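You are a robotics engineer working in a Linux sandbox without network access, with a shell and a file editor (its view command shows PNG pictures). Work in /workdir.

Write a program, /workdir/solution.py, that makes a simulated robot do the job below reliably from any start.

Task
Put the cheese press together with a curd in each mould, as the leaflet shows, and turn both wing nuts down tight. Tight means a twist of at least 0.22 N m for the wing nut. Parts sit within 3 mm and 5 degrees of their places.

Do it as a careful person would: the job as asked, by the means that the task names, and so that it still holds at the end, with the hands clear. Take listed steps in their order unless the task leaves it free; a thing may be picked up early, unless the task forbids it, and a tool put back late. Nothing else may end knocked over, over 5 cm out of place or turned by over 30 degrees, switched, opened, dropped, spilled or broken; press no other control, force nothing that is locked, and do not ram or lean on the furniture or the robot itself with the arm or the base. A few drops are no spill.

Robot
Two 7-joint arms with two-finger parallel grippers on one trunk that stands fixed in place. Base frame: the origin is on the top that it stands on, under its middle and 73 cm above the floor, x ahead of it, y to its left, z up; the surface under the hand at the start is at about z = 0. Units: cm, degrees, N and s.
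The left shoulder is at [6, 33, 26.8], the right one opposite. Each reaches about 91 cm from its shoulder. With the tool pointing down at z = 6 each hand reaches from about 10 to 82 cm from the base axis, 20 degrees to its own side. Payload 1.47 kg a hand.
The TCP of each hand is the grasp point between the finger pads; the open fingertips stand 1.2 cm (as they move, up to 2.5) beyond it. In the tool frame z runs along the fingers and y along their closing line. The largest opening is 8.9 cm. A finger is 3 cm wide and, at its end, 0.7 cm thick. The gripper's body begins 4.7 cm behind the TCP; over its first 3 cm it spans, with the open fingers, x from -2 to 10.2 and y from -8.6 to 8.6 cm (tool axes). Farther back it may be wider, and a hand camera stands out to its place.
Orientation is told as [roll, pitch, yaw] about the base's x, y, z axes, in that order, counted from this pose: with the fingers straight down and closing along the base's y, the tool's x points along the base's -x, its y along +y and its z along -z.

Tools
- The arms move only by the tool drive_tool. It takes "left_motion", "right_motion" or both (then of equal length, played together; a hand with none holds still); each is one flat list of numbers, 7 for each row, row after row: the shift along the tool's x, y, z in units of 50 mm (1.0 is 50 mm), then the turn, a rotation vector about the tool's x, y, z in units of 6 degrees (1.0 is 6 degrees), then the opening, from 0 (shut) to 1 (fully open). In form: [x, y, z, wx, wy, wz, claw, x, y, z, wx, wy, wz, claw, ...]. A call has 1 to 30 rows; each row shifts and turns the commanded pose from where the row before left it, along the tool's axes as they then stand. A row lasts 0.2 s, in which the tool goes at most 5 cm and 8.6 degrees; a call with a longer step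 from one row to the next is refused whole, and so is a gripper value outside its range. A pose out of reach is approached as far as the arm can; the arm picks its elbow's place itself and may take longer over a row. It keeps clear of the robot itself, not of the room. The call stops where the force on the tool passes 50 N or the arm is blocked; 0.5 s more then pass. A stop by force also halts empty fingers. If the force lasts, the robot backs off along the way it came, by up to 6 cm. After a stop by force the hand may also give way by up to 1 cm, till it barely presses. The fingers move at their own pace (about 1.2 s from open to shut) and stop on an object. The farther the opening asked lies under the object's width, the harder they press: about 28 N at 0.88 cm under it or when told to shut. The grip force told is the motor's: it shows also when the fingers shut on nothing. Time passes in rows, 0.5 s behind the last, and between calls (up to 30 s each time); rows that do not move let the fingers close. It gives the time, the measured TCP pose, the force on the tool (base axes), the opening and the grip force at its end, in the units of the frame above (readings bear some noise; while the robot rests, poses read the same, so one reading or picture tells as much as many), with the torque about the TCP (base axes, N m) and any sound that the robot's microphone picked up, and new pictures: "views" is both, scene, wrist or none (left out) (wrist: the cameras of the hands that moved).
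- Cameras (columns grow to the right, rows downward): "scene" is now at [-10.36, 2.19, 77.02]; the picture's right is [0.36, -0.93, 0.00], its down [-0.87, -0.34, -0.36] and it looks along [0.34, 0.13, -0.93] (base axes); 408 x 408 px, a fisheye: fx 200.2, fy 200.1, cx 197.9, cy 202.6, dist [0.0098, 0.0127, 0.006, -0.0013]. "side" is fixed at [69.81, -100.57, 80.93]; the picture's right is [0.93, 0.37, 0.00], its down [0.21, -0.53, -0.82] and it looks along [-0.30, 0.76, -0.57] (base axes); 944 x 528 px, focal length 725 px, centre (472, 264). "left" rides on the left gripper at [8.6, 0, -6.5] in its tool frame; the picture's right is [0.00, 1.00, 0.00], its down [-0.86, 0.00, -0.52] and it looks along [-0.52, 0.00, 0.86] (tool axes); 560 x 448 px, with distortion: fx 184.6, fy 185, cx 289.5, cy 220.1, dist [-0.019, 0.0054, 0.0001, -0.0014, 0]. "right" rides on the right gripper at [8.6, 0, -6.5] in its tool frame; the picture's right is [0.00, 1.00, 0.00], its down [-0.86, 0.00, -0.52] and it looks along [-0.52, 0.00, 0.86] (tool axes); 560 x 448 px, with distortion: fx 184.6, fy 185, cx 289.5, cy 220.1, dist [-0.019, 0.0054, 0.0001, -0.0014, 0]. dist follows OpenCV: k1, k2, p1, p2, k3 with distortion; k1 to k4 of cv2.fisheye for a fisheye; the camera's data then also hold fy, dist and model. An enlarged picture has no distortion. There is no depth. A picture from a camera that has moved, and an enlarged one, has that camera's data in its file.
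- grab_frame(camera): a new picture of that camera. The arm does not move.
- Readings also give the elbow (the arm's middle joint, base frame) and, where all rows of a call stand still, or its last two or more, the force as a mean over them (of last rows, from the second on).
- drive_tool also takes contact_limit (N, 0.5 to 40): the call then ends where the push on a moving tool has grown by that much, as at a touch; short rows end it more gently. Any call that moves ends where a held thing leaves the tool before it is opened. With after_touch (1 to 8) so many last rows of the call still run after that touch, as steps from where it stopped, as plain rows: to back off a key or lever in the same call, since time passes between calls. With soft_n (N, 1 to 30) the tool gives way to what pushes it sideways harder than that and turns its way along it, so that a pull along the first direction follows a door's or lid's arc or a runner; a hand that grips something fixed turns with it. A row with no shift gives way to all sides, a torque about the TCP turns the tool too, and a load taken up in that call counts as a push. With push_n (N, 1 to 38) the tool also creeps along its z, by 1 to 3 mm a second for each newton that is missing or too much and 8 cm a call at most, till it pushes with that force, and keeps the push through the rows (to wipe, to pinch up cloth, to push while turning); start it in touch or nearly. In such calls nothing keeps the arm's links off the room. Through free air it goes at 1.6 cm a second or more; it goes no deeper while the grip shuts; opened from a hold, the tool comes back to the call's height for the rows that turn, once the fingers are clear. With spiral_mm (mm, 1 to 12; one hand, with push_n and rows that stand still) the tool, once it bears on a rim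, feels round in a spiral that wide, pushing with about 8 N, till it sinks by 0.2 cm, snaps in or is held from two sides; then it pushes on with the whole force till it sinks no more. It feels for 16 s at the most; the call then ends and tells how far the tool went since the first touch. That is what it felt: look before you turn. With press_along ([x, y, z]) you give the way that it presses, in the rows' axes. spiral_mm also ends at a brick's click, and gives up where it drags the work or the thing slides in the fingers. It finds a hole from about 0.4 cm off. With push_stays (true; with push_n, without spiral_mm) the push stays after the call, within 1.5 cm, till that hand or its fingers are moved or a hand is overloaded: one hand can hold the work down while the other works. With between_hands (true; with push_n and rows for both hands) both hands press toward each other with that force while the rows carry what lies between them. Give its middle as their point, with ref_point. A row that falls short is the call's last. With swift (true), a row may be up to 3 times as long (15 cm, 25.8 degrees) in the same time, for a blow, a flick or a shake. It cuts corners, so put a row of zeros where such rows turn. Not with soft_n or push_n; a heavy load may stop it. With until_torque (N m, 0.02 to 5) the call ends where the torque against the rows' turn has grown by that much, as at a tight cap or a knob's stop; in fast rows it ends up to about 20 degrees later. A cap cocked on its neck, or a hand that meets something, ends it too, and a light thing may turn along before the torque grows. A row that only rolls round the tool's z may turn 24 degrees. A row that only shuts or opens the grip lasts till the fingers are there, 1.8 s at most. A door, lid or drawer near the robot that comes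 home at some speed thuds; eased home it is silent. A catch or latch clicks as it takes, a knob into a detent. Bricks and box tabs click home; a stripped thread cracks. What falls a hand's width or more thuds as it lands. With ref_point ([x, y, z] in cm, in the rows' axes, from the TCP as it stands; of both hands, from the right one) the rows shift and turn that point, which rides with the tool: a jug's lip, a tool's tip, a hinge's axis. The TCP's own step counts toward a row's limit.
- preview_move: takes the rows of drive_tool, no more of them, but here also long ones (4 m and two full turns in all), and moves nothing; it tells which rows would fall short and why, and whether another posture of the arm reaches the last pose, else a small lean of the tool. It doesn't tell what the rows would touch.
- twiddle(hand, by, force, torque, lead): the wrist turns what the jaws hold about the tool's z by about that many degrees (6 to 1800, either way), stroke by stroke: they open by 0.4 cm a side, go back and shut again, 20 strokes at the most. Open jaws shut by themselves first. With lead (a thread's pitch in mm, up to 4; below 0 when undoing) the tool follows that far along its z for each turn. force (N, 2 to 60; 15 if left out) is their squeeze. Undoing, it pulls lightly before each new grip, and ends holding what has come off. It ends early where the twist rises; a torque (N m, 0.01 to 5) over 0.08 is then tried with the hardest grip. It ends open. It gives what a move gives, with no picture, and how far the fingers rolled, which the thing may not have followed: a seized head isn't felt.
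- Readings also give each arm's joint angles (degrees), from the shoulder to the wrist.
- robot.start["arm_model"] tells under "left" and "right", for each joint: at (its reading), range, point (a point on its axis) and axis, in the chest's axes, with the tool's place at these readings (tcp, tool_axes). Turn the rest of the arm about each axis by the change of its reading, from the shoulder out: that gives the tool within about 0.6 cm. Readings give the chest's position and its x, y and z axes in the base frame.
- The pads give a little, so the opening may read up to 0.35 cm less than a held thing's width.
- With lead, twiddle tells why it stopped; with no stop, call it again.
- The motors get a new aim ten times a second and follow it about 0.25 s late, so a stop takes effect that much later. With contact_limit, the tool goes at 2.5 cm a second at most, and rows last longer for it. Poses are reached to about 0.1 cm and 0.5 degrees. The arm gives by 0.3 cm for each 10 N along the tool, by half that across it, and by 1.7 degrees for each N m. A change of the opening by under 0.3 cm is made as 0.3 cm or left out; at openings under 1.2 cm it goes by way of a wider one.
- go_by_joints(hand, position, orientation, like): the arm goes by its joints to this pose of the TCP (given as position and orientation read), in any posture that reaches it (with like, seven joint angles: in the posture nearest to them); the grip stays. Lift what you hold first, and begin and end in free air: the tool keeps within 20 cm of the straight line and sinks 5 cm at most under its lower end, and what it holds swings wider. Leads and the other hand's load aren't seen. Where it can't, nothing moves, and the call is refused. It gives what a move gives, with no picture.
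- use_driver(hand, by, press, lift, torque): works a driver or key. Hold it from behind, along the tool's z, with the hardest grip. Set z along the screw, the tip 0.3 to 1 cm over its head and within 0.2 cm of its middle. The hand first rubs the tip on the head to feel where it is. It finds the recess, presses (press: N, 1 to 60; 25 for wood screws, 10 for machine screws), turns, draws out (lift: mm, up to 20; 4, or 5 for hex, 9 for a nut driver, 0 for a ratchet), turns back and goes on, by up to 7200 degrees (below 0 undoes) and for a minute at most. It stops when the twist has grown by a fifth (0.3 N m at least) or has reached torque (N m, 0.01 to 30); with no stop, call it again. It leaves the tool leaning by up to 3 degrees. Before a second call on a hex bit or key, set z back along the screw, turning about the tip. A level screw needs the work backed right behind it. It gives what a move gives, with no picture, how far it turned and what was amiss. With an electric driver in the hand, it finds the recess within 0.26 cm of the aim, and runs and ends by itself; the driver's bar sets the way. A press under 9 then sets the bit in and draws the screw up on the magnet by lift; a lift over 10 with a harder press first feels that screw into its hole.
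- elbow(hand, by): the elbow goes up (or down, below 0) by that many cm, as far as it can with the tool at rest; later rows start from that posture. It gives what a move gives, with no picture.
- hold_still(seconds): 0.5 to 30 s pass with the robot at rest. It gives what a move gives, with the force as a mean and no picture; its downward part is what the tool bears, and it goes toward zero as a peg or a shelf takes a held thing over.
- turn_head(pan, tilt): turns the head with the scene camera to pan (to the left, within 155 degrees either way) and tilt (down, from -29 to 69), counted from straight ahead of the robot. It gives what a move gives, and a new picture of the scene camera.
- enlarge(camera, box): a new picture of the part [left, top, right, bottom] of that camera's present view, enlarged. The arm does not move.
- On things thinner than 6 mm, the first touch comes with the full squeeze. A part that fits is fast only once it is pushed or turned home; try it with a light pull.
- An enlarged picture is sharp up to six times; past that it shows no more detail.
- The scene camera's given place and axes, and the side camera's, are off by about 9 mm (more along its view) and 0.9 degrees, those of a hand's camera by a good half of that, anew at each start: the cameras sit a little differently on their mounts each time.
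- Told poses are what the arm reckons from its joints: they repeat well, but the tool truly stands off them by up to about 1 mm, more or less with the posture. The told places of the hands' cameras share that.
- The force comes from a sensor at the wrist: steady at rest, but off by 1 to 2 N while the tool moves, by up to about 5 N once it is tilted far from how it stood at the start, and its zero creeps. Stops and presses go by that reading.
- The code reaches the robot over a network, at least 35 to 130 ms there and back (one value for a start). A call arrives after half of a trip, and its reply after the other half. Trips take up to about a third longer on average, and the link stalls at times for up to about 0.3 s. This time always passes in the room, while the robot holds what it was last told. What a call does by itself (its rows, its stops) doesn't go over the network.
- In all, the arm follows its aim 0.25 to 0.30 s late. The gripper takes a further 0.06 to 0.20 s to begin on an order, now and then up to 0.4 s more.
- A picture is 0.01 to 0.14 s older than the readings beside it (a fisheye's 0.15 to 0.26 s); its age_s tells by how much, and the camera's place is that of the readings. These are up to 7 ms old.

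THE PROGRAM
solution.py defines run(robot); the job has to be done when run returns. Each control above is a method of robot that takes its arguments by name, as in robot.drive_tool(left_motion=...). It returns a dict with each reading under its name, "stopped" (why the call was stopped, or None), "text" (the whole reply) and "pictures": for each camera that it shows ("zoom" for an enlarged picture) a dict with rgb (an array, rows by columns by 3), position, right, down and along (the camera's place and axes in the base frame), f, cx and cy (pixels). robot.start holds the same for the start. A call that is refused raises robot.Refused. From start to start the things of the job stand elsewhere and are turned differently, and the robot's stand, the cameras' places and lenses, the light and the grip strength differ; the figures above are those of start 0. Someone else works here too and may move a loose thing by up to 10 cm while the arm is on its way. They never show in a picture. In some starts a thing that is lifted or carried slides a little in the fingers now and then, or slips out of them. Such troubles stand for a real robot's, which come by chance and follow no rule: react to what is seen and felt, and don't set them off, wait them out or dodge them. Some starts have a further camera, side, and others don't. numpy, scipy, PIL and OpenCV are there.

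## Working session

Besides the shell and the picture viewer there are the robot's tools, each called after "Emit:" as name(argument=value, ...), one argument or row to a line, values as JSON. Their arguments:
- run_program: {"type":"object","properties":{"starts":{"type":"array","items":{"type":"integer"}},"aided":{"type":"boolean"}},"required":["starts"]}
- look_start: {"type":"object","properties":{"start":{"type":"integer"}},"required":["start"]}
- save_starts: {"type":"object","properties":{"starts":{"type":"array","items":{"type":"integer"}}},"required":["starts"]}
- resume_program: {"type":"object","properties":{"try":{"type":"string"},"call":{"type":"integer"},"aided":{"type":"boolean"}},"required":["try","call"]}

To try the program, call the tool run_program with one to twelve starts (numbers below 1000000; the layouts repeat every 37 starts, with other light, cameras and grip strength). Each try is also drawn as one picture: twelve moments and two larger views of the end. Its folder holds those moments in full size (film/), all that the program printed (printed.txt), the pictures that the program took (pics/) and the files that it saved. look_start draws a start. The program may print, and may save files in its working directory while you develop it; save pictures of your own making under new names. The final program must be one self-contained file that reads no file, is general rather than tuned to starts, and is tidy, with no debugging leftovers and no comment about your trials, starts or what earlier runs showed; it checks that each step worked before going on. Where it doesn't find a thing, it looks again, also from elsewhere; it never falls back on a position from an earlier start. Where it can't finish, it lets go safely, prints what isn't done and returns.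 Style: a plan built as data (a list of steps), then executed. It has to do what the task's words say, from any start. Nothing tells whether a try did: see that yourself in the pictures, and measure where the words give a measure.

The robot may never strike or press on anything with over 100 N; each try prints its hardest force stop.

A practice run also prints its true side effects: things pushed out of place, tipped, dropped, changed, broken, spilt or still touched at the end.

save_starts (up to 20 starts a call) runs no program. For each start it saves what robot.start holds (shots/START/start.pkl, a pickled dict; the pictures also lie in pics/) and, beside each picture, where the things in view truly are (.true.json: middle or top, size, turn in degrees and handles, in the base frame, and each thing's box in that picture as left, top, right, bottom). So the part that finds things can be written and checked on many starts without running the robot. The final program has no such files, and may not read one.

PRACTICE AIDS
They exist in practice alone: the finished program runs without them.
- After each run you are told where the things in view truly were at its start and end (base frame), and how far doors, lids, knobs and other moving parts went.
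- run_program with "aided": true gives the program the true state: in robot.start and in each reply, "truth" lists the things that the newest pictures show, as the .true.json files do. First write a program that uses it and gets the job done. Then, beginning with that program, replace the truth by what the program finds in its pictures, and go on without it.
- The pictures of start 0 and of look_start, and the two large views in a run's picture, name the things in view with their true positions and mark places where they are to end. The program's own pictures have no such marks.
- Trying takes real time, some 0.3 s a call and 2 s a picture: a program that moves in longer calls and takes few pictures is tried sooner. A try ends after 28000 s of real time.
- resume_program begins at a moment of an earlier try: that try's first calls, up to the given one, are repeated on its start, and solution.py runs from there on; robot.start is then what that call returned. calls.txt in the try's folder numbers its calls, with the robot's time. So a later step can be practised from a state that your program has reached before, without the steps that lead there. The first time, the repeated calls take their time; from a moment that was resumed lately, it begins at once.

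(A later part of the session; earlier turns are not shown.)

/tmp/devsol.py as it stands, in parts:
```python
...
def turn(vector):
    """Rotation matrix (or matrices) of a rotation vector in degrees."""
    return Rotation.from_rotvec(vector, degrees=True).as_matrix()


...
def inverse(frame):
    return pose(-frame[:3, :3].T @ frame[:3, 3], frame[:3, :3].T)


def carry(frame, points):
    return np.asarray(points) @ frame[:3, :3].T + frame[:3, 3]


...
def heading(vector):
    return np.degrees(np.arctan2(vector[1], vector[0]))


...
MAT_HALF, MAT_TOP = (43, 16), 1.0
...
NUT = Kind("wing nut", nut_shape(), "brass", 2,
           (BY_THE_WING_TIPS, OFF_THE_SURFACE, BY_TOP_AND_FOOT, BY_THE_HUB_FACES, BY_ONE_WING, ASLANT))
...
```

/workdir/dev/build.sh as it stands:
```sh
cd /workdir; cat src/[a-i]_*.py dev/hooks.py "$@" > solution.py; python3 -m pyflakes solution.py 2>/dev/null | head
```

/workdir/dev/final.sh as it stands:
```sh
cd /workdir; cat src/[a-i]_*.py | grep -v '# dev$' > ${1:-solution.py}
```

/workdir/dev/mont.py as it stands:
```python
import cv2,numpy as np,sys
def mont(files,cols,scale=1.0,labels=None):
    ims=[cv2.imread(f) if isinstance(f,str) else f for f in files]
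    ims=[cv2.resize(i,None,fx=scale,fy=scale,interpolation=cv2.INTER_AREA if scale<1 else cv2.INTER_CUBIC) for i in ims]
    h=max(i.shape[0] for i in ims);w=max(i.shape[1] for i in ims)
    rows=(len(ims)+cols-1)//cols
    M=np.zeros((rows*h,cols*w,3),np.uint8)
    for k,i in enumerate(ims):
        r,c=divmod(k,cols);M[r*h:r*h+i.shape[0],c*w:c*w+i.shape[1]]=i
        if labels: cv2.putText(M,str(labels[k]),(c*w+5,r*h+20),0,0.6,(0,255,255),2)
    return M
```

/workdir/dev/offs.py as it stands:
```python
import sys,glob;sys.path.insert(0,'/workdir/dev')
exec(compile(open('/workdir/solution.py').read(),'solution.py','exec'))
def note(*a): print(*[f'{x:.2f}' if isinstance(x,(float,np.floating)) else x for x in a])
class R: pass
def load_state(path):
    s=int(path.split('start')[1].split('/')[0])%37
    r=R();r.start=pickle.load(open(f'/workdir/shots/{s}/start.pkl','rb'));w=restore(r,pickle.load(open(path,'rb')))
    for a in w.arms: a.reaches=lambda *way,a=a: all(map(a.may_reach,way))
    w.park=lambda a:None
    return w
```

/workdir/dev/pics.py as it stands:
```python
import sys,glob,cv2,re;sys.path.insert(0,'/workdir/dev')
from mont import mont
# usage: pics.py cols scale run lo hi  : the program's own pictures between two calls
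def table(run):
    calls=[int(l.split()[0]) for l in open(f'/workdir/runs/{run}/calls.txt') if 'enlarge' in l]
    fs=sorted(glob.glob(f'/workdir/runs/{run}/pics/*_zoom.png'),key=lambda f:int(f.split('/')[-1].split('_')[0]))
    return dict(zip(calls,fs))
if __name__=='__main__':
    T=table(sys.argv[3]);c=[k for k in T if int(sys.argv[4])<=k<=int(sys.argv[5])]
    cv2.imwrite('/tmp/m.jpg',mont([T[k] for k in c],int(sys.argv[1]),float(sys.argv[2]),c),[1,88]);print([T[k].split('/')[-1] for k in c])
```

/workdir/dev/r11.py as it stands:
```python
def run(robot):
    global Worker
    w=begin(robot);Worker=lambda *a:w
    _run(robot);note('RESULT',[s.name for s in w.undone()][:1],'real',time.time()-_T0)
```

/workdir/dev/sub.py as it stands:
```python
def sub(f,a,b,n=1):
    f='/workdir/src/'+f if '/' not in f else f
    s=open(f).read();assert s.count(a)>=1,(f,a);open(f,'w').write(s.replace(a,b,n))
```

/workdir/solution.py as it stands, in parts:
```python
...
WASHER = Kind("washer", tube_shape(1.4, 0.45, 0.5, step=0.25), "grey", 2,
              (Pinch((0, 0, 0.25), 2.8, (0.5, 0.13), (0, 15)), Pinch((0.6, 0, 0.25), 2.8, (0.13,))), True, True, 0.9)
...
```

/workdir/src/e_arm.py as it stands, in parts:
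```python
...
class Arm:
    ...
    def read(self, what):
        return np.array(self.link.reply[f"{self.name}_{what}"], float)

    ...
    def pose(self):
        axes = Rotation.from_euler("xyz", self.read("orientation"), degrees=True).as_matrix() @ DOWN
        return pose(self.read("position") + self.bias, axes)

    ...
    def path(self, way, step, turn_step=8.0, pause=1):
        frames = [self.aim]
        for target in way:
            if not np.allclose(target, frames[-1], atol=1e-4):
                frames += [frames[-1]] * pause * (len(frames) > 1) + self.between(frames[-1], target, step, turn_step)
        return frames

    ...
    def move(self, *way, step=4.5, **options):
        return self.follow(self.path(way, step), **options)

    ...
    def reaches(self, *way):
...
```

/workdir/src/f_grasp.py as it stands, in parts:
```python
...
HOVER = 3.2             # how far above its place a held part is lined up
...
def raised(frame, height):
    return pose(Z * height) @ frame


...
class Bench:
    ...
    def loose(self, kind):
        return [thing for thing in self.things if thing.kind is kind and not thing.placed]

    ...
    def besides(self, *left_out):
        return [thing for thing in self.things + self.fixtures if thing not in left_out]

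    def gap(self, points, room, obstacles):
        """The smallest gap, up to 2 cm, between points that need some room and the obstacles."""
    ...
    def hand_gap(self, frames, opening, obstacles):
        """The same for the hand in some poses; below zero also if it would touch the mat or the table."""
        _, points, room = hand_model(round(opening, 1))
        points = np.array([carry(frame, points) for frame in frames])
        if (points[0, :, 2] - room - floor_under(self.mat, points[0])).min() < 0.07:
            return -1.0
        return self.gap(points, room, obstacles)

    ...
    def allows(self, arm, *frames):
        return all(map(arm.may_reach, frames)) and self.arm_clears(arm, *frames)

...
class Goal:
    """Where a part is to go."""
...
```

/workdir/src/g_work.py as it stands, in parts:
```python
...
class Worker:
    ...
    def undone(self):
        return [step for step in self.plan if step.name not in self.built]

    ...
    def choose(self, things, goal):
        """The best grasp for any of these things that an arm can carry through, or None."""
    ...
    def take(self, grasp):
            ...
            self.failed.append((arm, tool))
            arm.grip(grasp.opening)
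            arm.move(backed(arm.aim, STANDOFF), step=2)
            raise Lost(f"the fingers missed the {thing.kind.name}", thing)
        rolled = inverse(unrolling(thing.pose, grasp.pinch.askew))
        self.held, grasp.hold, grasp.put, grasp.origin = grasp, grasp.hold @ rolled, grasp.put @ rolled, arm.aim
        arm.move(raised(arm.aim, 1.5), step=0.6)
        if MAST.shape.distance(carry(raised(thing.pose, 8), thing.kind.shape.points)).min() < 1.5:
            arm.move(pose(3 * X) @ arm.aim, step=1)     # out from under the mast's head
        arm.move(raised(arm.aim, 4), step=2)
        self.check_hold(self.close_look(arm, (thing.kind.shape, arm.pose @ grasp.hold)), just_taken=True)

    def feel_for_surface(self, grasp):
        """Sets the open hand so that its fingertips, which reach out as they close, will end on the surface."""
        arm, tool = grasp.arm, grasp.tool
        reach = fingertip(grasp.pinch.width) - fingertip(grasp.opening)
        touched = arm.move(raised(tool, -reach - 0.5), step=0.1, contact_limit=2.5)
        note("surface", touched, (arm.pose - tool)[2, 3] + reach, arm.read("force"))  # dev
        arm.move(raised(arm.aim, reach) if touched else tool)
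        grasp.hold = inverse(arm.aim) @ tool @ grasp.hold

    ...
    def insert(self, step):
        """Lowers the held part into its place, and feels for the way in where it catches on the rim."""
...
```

View /tmp/m.jpg

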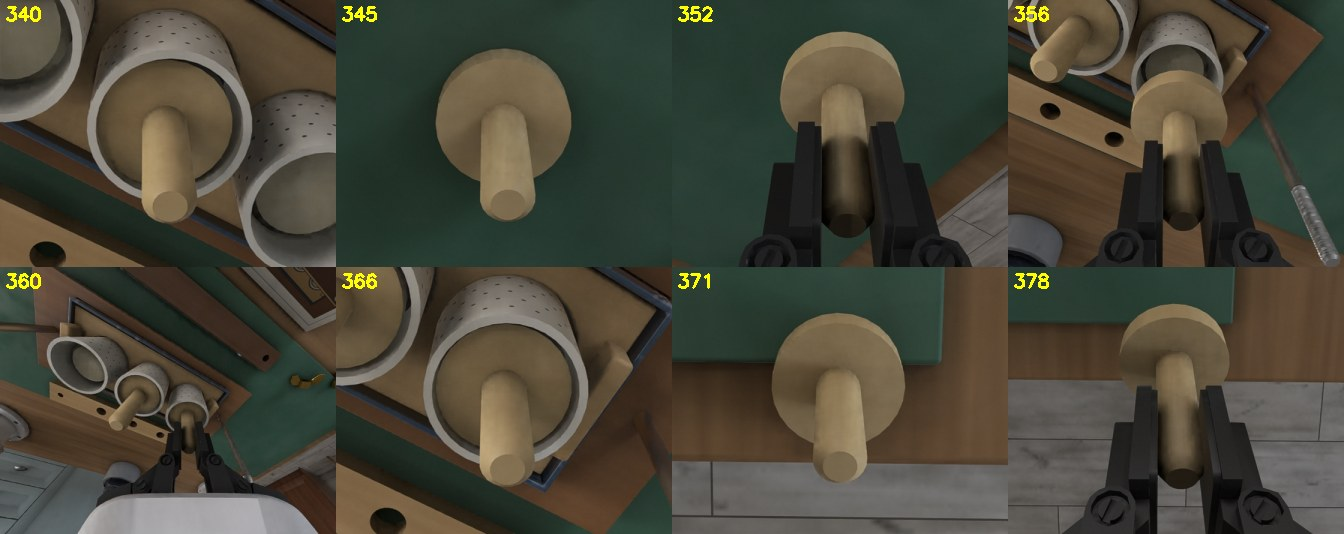

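```bash
cd /workdir && cat src/b_kit.py | sed -n 1,200p
```

```text
# ---------------------------------------------------------------- the kit and the hand
# A part's origin is the middle of its underside; its x runs along its length.

RODS, MOULDS = (-14.2, 14.2), (0.0, -6.7, 6.7)
BASE_TOP, RECESS_FLOOR, ROD_TOP = 2.55, 2.1, 18.45
PLAIN_TIP = 1.1         # how far a nut slides onto a rod before the thread takes it
LEAD = 0.125            # how far it goes down in one turn
HUB = 1.72              # the diameter of a nut's hub
WING_LAG = 21           # by how much the wings trail the pads that hold the hub
ROUND_THE_WINGS = 5.8   # the opening at which the fingers pass round a nut
FLOOR = 0.4             # thickness of the pan's and the moulds' floors
STEMS_TOP = RECESS_FLOOR + 2 * FLOOR + 4.2 + 7.2
NUT_SEAT = STEMS_TOP + 1.8 + 0.5
MAT_HALF, MAT_TOP = (43, 16), 1.0
DOWN = np.diag([-1.0, 1.0, -1.0])
FULL_OPENING = 8.9


def slab(half_x, half_y, height, holes=()):
    return box((-half_x, half_x), (-half_y, half_y), (0, height), holes)


def base_shape():
    recess = box((-11.9, 11.9), (-5.17, 5.17), (RECESS_FLOOR, 4))
    return Shape([slab(16.5, 6.5, BASE_TOP, [recess]), *(drum(0.4, BASE_TOP, ROD_TOP - 0.1, x) for x in RODS)],
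                 [rectangle(16.5, 6.5, BASE_TOP), rectangle(16.5, 6.5, 0), rectangle(11.9, 5.17, BASE_TOP)],
                 [(radius, z, x) for x in RODS for radius, z in ((0.3, ROD_TOP), (0.4, ROD_TOP - 0.15))],
                 [(0.4, 8, ROD_TOP - 0.15, x) for x in RODS])


def pan_shape():
    return Shape([slab(11.75, 5, 2, [box((-11.45, 11.45), (-4.7, 4.7), (FLOOR, 3))])],
                 [rectangle(11.75, 5, 2), rectangle(11.75, 5, 0), rectangle(11.45, 4.7, 2)])


def holder_shape():
    tabs = (-10.68, 10.68)
    return Shape([slab(11.25, 4.5, 1, [drum(3, -1, 2, x) for x in MOULDS]),
                  *(box((x - 0.45, x + 0.45), (-2.5, 2.5), (1, 3.4)) for x in tabs)],
                 [rectangle(11.25, 4.5, 1), rectangle(11.25, 4.5, 0), *(rectangle(0.4, 2.45, 3.3, x) for x in tabs)],
                 [(3, z, x) for x in MOULDS for z in (0, 1)])


def bar_shape(half_width, height, holes):
    return Shape([slab(16, half_width, height, [drum(radius, -1, height + 1, x) for radius, x in holes])],
                 [rectangle(16, half_width, z) for z in (0, height)],
                 [(radius, z, x) for radius, x in holes for z in (0, height)])


def tube_shape(radius, bore, height, floor=-1.0, step=0.4):
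    rings = [(radius, 0, 0), (radius, height, 0), (bore, height, 0)] + [(bore, 0, 0)] * (floor < 0)
    return Shape([drum(radius, 0, height, 0, [drum(bore, floor, height + 1)])], [], rings,
                 [(radius, 0, height, 0)], step)


def curd_shape(flattened=1.0):
    profile = (2, 0.02), (2.35, 0.4), (2.35, 3.8), (2, 4.18)
    rings = [circle(radius, z, count=32) * [1, flattened, 1] for radius, z in profile]
    return Shape([Convex(np.vstack(rings))], rings, [], [(2.35 * flattened, 0.4, 3.8, 0)], 0.4)


def plunger_shape():
    return Shape([drum(2.45, 0, 1.4), Convex(np.r_[circle(0.8, 1.4), circle(0.8, 6.8), circle(0.5, 7.2)])], [],
                 [(2.45, 0.1, 0), (2.45, 1.4, 0), (0.8, 6.8, 0), (0.5, 7.2, 0)],
                 [(2.45, 0.1, 1.4, 0), (0.8, 2.2, 6.8, 0)], 0.4)


def nut_shape():
    wing = np.array([(0.75, 0.24), (1.81, 0.52), (2.3, 1.32), (2.2, 2.2), (1.51, 2.28), (0.75, 1.28)])
    faces = [[np.c_[side * wing[:, 0], np.full(6, y), wing[:, 1]] for y in (-0.13, 0.13)] for side in (-1, 1)]
    return Shape([drum(0.86, 0, 1.23, 0, [drum(0.41, -1, 2)]), *(Convex(np.vstack(pair)) for pair in faces)],
                 faces[0] + faces[1], [(radius, z, 0) for radius in (0.86, 0.41) for z in (0, 1.23)],
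                 [(0.86, 0, 1.23, 0)], 0.2)


@dataclass(frozen=True)
class Pinch:
    """A place to take a part by. Unless frame turns it, the hand comes from above and closes along the part's y."""
    middle: tuple
    width: float
    depths: tuple                       # how far past the middle the fingertips may go, best first
    pitches: tuple = (0,)               # how far the hand may lean about the closing line
    frame: tuple = (0, 0, 0)
    squeeze: float = 1.0                # how far under the width the fingers are told to close
    aside: float = 0.95                 # how far off the pads' middle a leaning hand may take it
    askew: float = 0.0                  # how far a lying part may be rolled out of line with the fingers
    scoops: bool = False                # the fingertips have to close right on the surface
    makeshift: bool = False             # only good for shifting the part to where it can be taken better


@dataclass(frozen=True, eq=False)
class Kind:
    name: str
    shape: Shape
    colour: str = ""
    count: int = 1
    pinches: tuple = ()
    round: bool = False                 # the same however it is turned about its z
    flips: bool = False                 # the same upside down
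    drop: float = 0.0                   # how far above its seat it may be let go
    squeezed: Shape = None              # its shape between the fingers, if it is soft

    @property
    def long(self):
        return self.shape.reach > 10


def bar_pinches(width, height):
    """By the middle; else nearer an end, or by what stands above the mat if the bar lies right beside it."""
    middle = Pinch((0, 0, height / 2), width, (height / 2 - 0.27, 0.05, -0.2))
    upper_edges = replace(middle, depths=(height / 2 - MAT_TOP - 0.13,), scoops=True)
    others = (middle, 3.5), (middle, 6.5), (middle, 9), (upper_edges, 0), (upper_edges, 5), (middle, 11.5)
    return middle, *(replace(pinch, middle=(x, 0, height / 2), makeshift=True) for pinch, x in others)


ANY_PITCH = (0, 15, 30, 45, 57)
LENGTHWISE, ENDWISE = (0, 0, 90), (90, 0, 0)
MAT = Kind("mat", Shape([slab(*MAT_HALF, MAT_TOP)], [rectangle(*MAT_HALF, MAT_TOP)], step=1.0))
BASE = Kind("base", base_shape(), "brown")
PAN = Kind("pan", pan_shape(), "blue", 1, (Pinch((0, 4.85, 1.4), 0.3, (0.75, 0.4)),), drop=0.4)
HOLDER = Kind("mould holder", holder_shape(), "pale", 1,
              (Pinch((0, 0, 0.6), 8.0, (0.3,), frame=LENGTHWISE), Pinch((3.35, 0, 0.6), 1.3, (0.3,), frame=LENGTHWISE)))
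MOULD = Kind("mould", tube_shape(2.9, 2.6, 6.5, FLOOR), "grey", 3,
             (Pinch((0, 0, 4.8), 5.8, (1.2, 0.5), ANY_PITCH), Pinch((0, 0, 2.5), 5.8, (0.8,), (90, 135))), True)
CURD = Kind("curd", curd_shape(), "cream", 3, (Pinch((0, 0, 3.2), 4.7, (0.5,), ANY_PITCH, squeeze=0.65),),
            True, True, 3.9, curd_shape(0.91))
PLUNGER = Kind("plunger", plunger_shape(), "pale", 3,
               (Pinch((0, 0, 5.5), 1.6, (1.0, 0.4), ANY_PITCH), Pinch((0, 0, 4.2), 1.6, (0.7, 0.3), (75, 90, 105))),
               True)
SPACER = Kind("spacer", tube_shape(1.0, 0.45, 8), "red", 2,
              (Pinch((0, 0, 7), 2.0, (0.9, 0.3), ANY_PITCH), Pinch((0, 0, 4.5), 2.0, (0.7, 0.3), (33, 45, 57, 90))),
              True, True, 3.6)
GUIDE_BAR = Kind("guide bar", bar_shape(2.0, 1.4, [(0.47, x) for x in RODS] + [(0.95, x) for x in MOULDS]), "pale", 1,
                 bar_pinches(4.0, 1.4), flips=True)
PRESS_BAR = Kind("press bar", bar_shape(1.6, 1.8, [(0.47, x) for x in RODS]), "dark", 1,
                 bar_pinches(3.2, 1.8), flips=True)
WASHER = Kind("washer", tube_shape(1.4, 0.45, 0.5, step=0.25), "grey", 2,
              (Pinch((0, 0, 0.25), 2.8, (0.5, 0.13), (0, 15)), Pinch((0.6, 0, 0.25), 2.8, (0.13,))), True, True, 0.9)
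BY_THE_WING_TIPS = Pinch((0, 0, 1.4), 4.6, (0.9, 0.6), (0, 135), LENGTHWISE)
OFF_THE_SURFACE = Pinch((0, 0, 1.4), 4.6, (0.72, 0.55, 0.4), (90, 120), LENGTHWISE, aside=0.6, askew=21, scoops=True)
BY_TOP_AND_FOOT = Pinch((0, 0, 1.14), 2.28, (0.72, 0.55), (0,), ENDWISE, askew=21)
BY_THE_HUB_FACES = Pinch((0, -0.55, 0.615), 1.23, (0.3,), (0,), ENDWISE, makeshift=True)
BY_ONE_WING = Pinch((1.75, 0, 1.4), 0.3, (0.7,), (33, 45, 57, 90))
ASLANT = Pinch((0, 0, 1.4), 4.6, (0.7, 0.45), (18,), LENGTHWISE, makeshift=True)
NUT = Kind("wing nut", nut_shape(), "brass", 2,
           (BY_THE_WING_TIPS, OFF_THE_SURFACE, BY_TOP_AND_FOOT, BY_THE_HUB_FACES, BY_ONE_WING, ASLANT))
PARTS = (PAN, HOLDER, GUIDE_BAR, PRESS_BAR, MOULD, CURD, PLUNGER, SPACER, NUT, WASHER)

# To keep clear of: the arms' columns, the head's mast, the idle hand, and the leaflet's stand (in the mat's frame).
COLUMN = Kind("column", Shape([drum(6.8, 0, 22)]))
MAST = Kind("mast", Shape([drum(5.6, 0, 4), box((-4.5, 4.5), (-4, 4), (0, 11)), box((-10, 7.5), (-2.7, 2.7), (5, 13)),
                           Convex(np.r_[rectangle(2, 2, 12), rectangle(2, 2, 62, -14)])]))
IDLE_HAND = Kind("hand", Shape([drum(12, -3, 35)]))
LEAFLET = Kind("leaflet", Shape([Convex([(x, y, z) for x in (-18.1, 24.1)
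                                         for y, z in ((-17.5, 0), (-40, 0), (-32.7, 26.5))])]))

CAMERA = pose((8.6, 0, -6.5), turn(Y * -31.13) @ turn(Z * 90))
FINGER_ENDS = Shape([box((-1.2, 1.2), (4.6 * side, 5 * side), (-2, 1)) for side in (-1, 1)],
                    [np.array(path) * [1, side, 1] for side in (-1, 1)
                     for path in ([(1.53, 5.17, -0.3), (1.53, 5.17, 1.14), (1.53, 4.7, 1.14)],
                                  [(1.2, 4.44, 1.12), (-1.35, 4.44, 1.12), (-1.35, 4.44, -2)])], step=0.12)


def fingertip(opening):
    """How far beyond the TCP the fingers end; they swing on links."""
    return np.sqrt(5.5 ** 2 - (opening / 2 - 0.9) ** 2) - 3.0


def block_surface(near, far, step):
    """Points all over the block between two rectangles (x from, x to, y from, y to, z)."""
    sizes = np.maximum(near[1] - near[0], far[1] - far[0]), max(near[3] - near[2], far[3] - far[2]), near[4] - far[4]
    grid = np.array(list(itertools.product(*(np.linspace(0, 1, 1 + int(np.ceil(size / step))) for size in sizes))))
    u, v, w = grid[((grid == 0) | (grid == 1)).any(1)].T
    x0, x1, y0, y1, z = (np.outer(1 - w, near) + np.outer(w, far)).T
    return np.c_[x0 + u * (x1 - x0), y0 + v * (y1 - y0), z]


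@functools.cache
def hand_model(opening):
    """The gripper in its tool frame: its shape, points on it, and the room that each point needs."""
    pad, tip = opening / 2, fingertip(opening)
    elbow = 4.8 + 0.85 * pad
    finger = [((-1.5, 1.5, pad, pad + 0.65, tip), (-1.5, 1.5, pad, pad + 0.65, tip - 3.8), 0.5, 0.0),
              ((-1, 1, pad, pad + 1.25, tip - 1.4), (-1.3, 1.3, pad, pad + 1.6, tip - 4.3), 0.7, 0.1),
              ((-0.8, 0.8, pad, pad + 2, tip - 4), (-0.8, 0.8, 2, elbow, -6), 0.7, 0.3),
              ((-0.8, 0.8, 4, elbow, -6), (-0.8, 0.8, 4, 5, -9), 0.7, 0.3)]
    blocks = [(block_surface(near, far, step) * [1, side, 1], room) for near, far, step, room in finger
              for side in (-1, 1)]
    blocks += [(block_surface(near, far, 0.9), 0.4) for near, far in (
        ((-2, 2.7, -5.1, 5.1, -4.7), (-3.75, 3.75, -5.1, 5.1, -15)),
        ((-5.5, -3, -1.6, 1.6, -7.5), (-5.5, -3, -1.6, 1.6, -11.5)))]
    shape = Shape([Convex(points) for points, _ in blocks])
    blocks += [(block_surface((7.2, 10.9, -1.5, 1.5, -5.4), (3, 10.9, -1.5, 1.5, -12), 0.9), 0.4),
               (np.outer(np.arange(-18, -29, -2), Z), 5.5)]
    return shape, np.vstack([points for points, _ in blocks]), np.concatenate([[room] * len(p) for p, room in blocks])
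```

```bash
cd /workdir && python3 - <<'E'
exec(open('dev/sub.py').read())
sub('g_work.py','''            arm.move(pose(3 * X) @ arm.aim, step=1)     # out from under the mast's head
        arm.move(raised(arm.aim, 4), step=2)
''','''            arm.move(pose(3 * X) @ arm.aim, step=1)     # out from under the mast's head
        if not thing.kind.long:
            self.bring_in(grasp)
        arm.move(raised(arm.aim, 4), step=2)
''')
sub('g_work.py','''    def feel_for_surface(self, grasp):''','''    def bring_in(self, grasp):
        """Carries a part from near an end of the mat inward before it is lifted high, for the table may end there."""
        arm, shape, mat = grasp.arm, grasp.thing.kind.shape, self.bench.mat.pose
        others, outward = self.bench.besides(grasp.thing), carry(inverse(mat), grasp.thing.middle)[0]
        distances = np.arange(abs(outward) - MAT_HALF[0] + 12, 2, -2)
        for distance, aside in itertools.product(distances, (0, 20, -20, 40, -40)):
            shift = turn(Z * (heading(-outward * mat[:3, 0]) + aside)) @ X * distance + Z
            frames = [pose(share * shift) @ arm.aim for share in np.linspace(0.1, 1, 10)]
            load = np.array([carry(frame @ grasp.hold, np.r_[shape.corners, shape.points]) for frame in frames])
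            if (self.bench.gap(load, 0, others) > 0.7 and self.bench.hand_gap(frames, grasp.pinch.width, others) > 0.5
                    and self.bench.allows(arm, frames[-1]) and arm.reaches(frames[-1], raised(frames[-1], 4))):
                note("bring in", outward, distance, aside)  # dev
                arm.move(frames[-1], step=0.5, contact_limit=5)
                return

    def feel_for_surface(self, grasp):''')
E
bash dev/build.sh dev/r11.py; cat > /tmp/j2.py <<'E'
exec(open('/workdir/dev/offs.py').read())
import os
for run in sys.argv[1:]:
  for i in range(2,20):
    if not os.path.exists(f'/workdir/runs/{run}/state_{i:02d}.pkl'): continue
    w=load_state(f'/workdir/runs/{run}/state_{i:02d}.pkl');step=w.undone()[0]
    if not isinstance(step,Place): break
    if step.kind.long or not any(abs(carry(inverse(w.bench.mat.pose),t.middle)[0])>33 for t in w.bench.loose(step.kind)): continue
    LOG=[];note=lambda *a:LOG.append(a)
    seat=w.seat(step);goal=Goal(seat,step.entry+HOVER,step.kind.drop,3 if step.kind is NUT else 62,final=True)
    g=w.choose(w.bench.loose(step.kind),goal)
    if not g: continue
    out=carry(inverse(w.bench.mat.pose),g.thing.middle)[0]
    if abs(out)<33: continue
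    a=g.arm;a.aim=raised(g.tool,1.5);w.held=g;a.move=lambda *way,**k:None;LOG.clear();t0=time.time();w.bring_in(g)
    print(run,step.name,a.name,f'{out:.1f}',[np.round(l[2:],1).tolist() for l in LOG],f'{time.time()-t0:.1f}s',flush=True)
E
(python3 /tmp/j2.py $(cd runs; ls -d 050_*) > /tmp/g0.txt 2>&1 &); python3 /tmp/j2.py $(cd runs; ls -d 047_*) > /tmp/g1.txt 2>&1; sleep 10; cat /tmp/g0.txt /tmp/g1.txt | grep -v washer | cut -c5-; grep -h washer /tmp/g0.txt | head -5
```

```text
start108 mould 3 right -41.7 [[10.7, 0.0]] 0.0s
start108 curd 2 right -39.1 [[8.1, 0.0]] 0.0s
start108 plunger 2 right -38.5 [[7.5, 40.0]] 0.0s
start43 mould 2 right -39.7 [[8.7, 0.0]] 0.0s
start43 curd 2 right -37.5 [[6.5, 0.0]] 0.0s
start43 plunger 1 right -37.2 [[4.2, 40.0]] 0.0s
start52 mould 2 left -36.5 [[5.5, 0.0]] 0.0s
start52 plunger 3 right -38.9 [[7.9, 0.0]] 0.0s
start58 mould 3 right -44.9 [[9.9, -20.0]] 0.1s
start58 curd 3 right -42.6 [[11.6, -20.0]] 0.0s
start58 plunger 1 right -33.5 [[2.5, 0.0]] 0.0s
start58 plunger 3 right -42.3 [[11.3, 0.0]] 0.0s
start58 wing nut 1 right -35.0 [[4.0, 0.0]] 0.0s
start61 mould 2 left -41.5 [[10.5, -40.0]] 0.0s
start61 plunger 2 right -40.7 [[9.7, 0.0]] 0.0s
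start62 mould 3 left -40.2 [[9.2, 0.0]] 0.0s
start62 curd 3 right -44.2 [[13.2, -20.0]] 0.0s
start62 plunger 2 right -41.7 [[10.7, 0.0]] 0.0s
start62 wing nut 1 right -34.8 [[3.8, 0.0]] 0.0s
start63 mould 2 right -40.0 [[9.0, -20.0]] 0.0s
start63 curd 1 right -38.8 [[7.8, 40.0]] 0.0s
start63 plunger 2 right -41.5 [[10.5, 0.0]] 0.0s
start64 mould 1 right -39.1 [[8.1, 0.0]] 0.0s
start64 curd 2 right -39.1 [[8.1, 0.0]] 0.0s
start64 plunger 3 right -44.7 [[13.7, 20.0]] 0.0s
start65 mould 2 right -37.9 [[6.9, 0.0]] 0.0s
start65 curd 3 right -42.7 [[11.7, 0.0]] 0.0s
start65 plunger 3 right -44.7 [[13.7, 20.0]] 0.0s
start66 mould 1 right -42.7 [[9.7, -40.0]] 0.0s
start66 curd 2 right -33.8 [[2.8, 0.0]] 0.0s
start66 curd 3 right -41.6 [[10.6, 0.0]] 0.0s
start66 plunger 2 right -42.6 [[11.6, 20.0]] 0.0s
start69 curd 3 right -34.8 [[3.8, 0.0]] 0.0s
start69 plunger 1 right -42.7 [[11.7, 20.0]] 0.0s
start69 plunger 3 right -33.3 [[2.3, 0.0]] 0.0s
start70 mould 2 right -44.8 [[13.8, -20.0]] 0.0s
start41 mould 2 right -44.7 [[9.7, 0.0]] 0.0s
start41 curd 1 right -37.9 [[6.9, 20.0]] 0.0s
start41 plunger 3 right -44.3 [[13.3, -20.0]] 0.0s
start42 curd 1 right -39.0 [[8.0, -40.0]] 0.0s
start42 plunger 1 right -39.0 [[8.0, 0.0]] 0.0s
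start46 mould 3 right -40.8 [[9.8, 0.0]] 0.0s
start46 curd 3 right -38.9 [[7.9, 0.0]] 0.0s
start46 plunger 2 right -33.4 [[2.4, 0.0]] 0.0s
start46 plunger 3 right -44.9 [[13.9, 0.0]] 0.0s
start48 mould 3 right -42.8 [[11.8, 0.0]] 0.0s
start48 curd 3 right -38.3 [[7.3, 0.0]] 0.0s
start48 plunger 3 right -44.7 [[13.7, -20.0]] 0.0s
start49 mould 3 right -41.0 [[10.0, 0.0]] 0.0s
start49 curd 3 right -40.8 [[9.8, 0.0]] 0.0s
start49 plunger 3 right -41.9 [[10.9, 20.0]] 0.0s
start50 curd 2 right -37.6 [[2.6, -40.0]] 0.0s
start50 plunger 3 right -42.4 [[11.4, 0.0]] 0.0s
start51 mould 2 right -39.1 [[8.1, 0.0]] 0.0s
start51 curd 1 right -41.9 [[10.9, -40.0]] 0.0s
start51 plunger 1 right -42.2 [[11.2, 0.0]] 0.0s
start53 curd 3 right -41.6 [[10.6, 0.0]] 0.0s
start53 plunger 3 right -39.7 [[8.7, 0.0]] 0.0s
start54 mould 1 right -39.0 [[8.0, 0.0]] 0.0s
start54 curd 1 right -41.3 [[10.3, 40.0]] 0.0s
start54 plunger 1 right -39.1 [[8.1, 40.0]] 0.0s
start55 curd 3 right -42.9 [[11.9, 0.0]] 0.0s
start55 plunger 3 right -45.0 [[14.0, 0.0]] 0.0s
start59 mould 1 right -41.8 [[6.8, 0.0]] 0.0s
start59 curd 1 right -39.5 [[6.5, 20.0]] 0.0s
start59 plunger 3 right -42.0 [[11.0, 20.0]] 0.0s
start60 mould 1 right -40.4 [[5.4, -40.0]] 0.0s
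start60 curd 2 right -40.4 [[9.4, 40.0]] 0.0s
start60 curd 3 right -33.9 [[2.9, 0.0]] 0.0s
start60 plunger 2 right -40.6 [[9.6, 0.0]] 0.0s
050_start108 washer 1 left 33.5 [[2.5, 0.0]] 0.0s
050_start108 washer 2 left 39.0 [[8.0, 0.0]] 0.0s
050_start43 washer 1 left 33.9 [[2.9, 0.0]] 0.0s
050_start43 washer 2 left 39.4 [[8.4, 0.0]] 0.0s
050_start52 washer 1 left 33.5 [[2.5, 0.0]] 0.0s
```

```bash
cd /workdir && python3 - <<'E'
import sys;sys.path.insert(0,'dev')
from pics import *
T=table('054_start87');c=[795,811,819,787]
cv2.imwrite('/tmp/m.jpg',mont([T[k] for k in c],2,1.2,c),[1,92])
E
```

```text
(no output)
```

View /tmp/m.jpg

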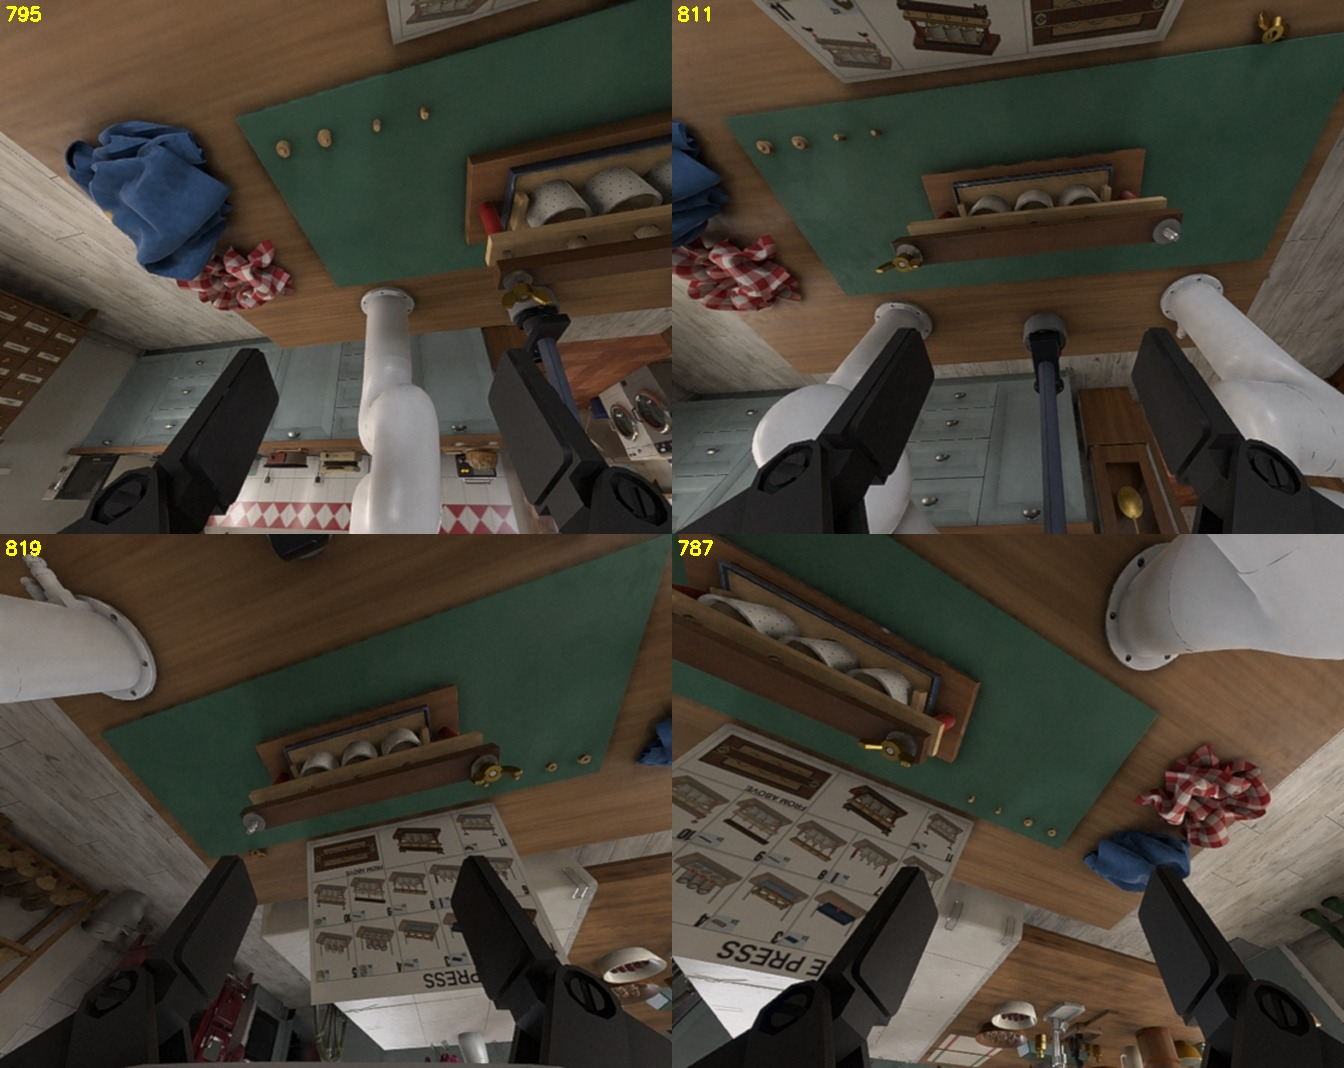

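```bash
cd /workdir && python3 - <<'E'
exec(open('dev/sub.py').read())
sub('g_work.py','''        if not thing.kind.long:
            self.bring_in(grasp)''','''        if not thing.kind.long and thing.kind is not WASHER:    # a washer has to rise off its peg
            self.bring_in(grasp)''')
E
bash dev/final.sh && python3 dev/lint.py solution.py; awk 'length>120' solution.py | wc -l; diff solution.py runs/055_start96/solution.py; rm -rf src_bak17; cp -r src src_bak17
```

```text
unused globals {'run'}
stored-only attrs set()
0
1759,1760d1758
<         if not thing.kind.long and thing.kind is not WASHER:    # a washer has to rise off its peg
<             self.bring_in(grasp)
1763,1776d1760
< 
<     def bring_in(self, grasp):
<         """Carries a part from near an end of the mat inward before it is lifted high, for the table may end there."""
<         arm, shape, mat = grasp.arm, grasp.thing.kind.shape, self.bench.mat.pose
<         others, outward = self.bench.besides(grasp.thing), carry(inverse(mat), grasp.thing.middle)[0]
<         distances = np.arange(abs(outward) - MAT_HALF[0] + 12, 2, -2)
<         for distance, aside in itertools.product(distances, (0, 20, -20, 40, -40)):
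<             shift = turn(Z * (heading(-outward * mat[:3, 0]) + aside)) @ X * distance + Z
<             frames = [pose(share * shift) @ arm.aim for share in np.linspace(0.1, 1, 10)]
<             load = np.array([carry(frame @ grasp.hold, np.r_[shape.corners, shape.points]) for frame in frames])
<             if (self.bench.gap(load, 0, others) > 0.7 and self.bench.hand_gap(frames, grasp.pinch.width, others) > 0.5
<                     and self.bench.allows(arm, frames[-1]) and arm.reaches(frames[-1], raised(frames[-1], 4))):
<                 arm.move(frames[-1], step=0.5, contact_limit=5)
<                 return
```

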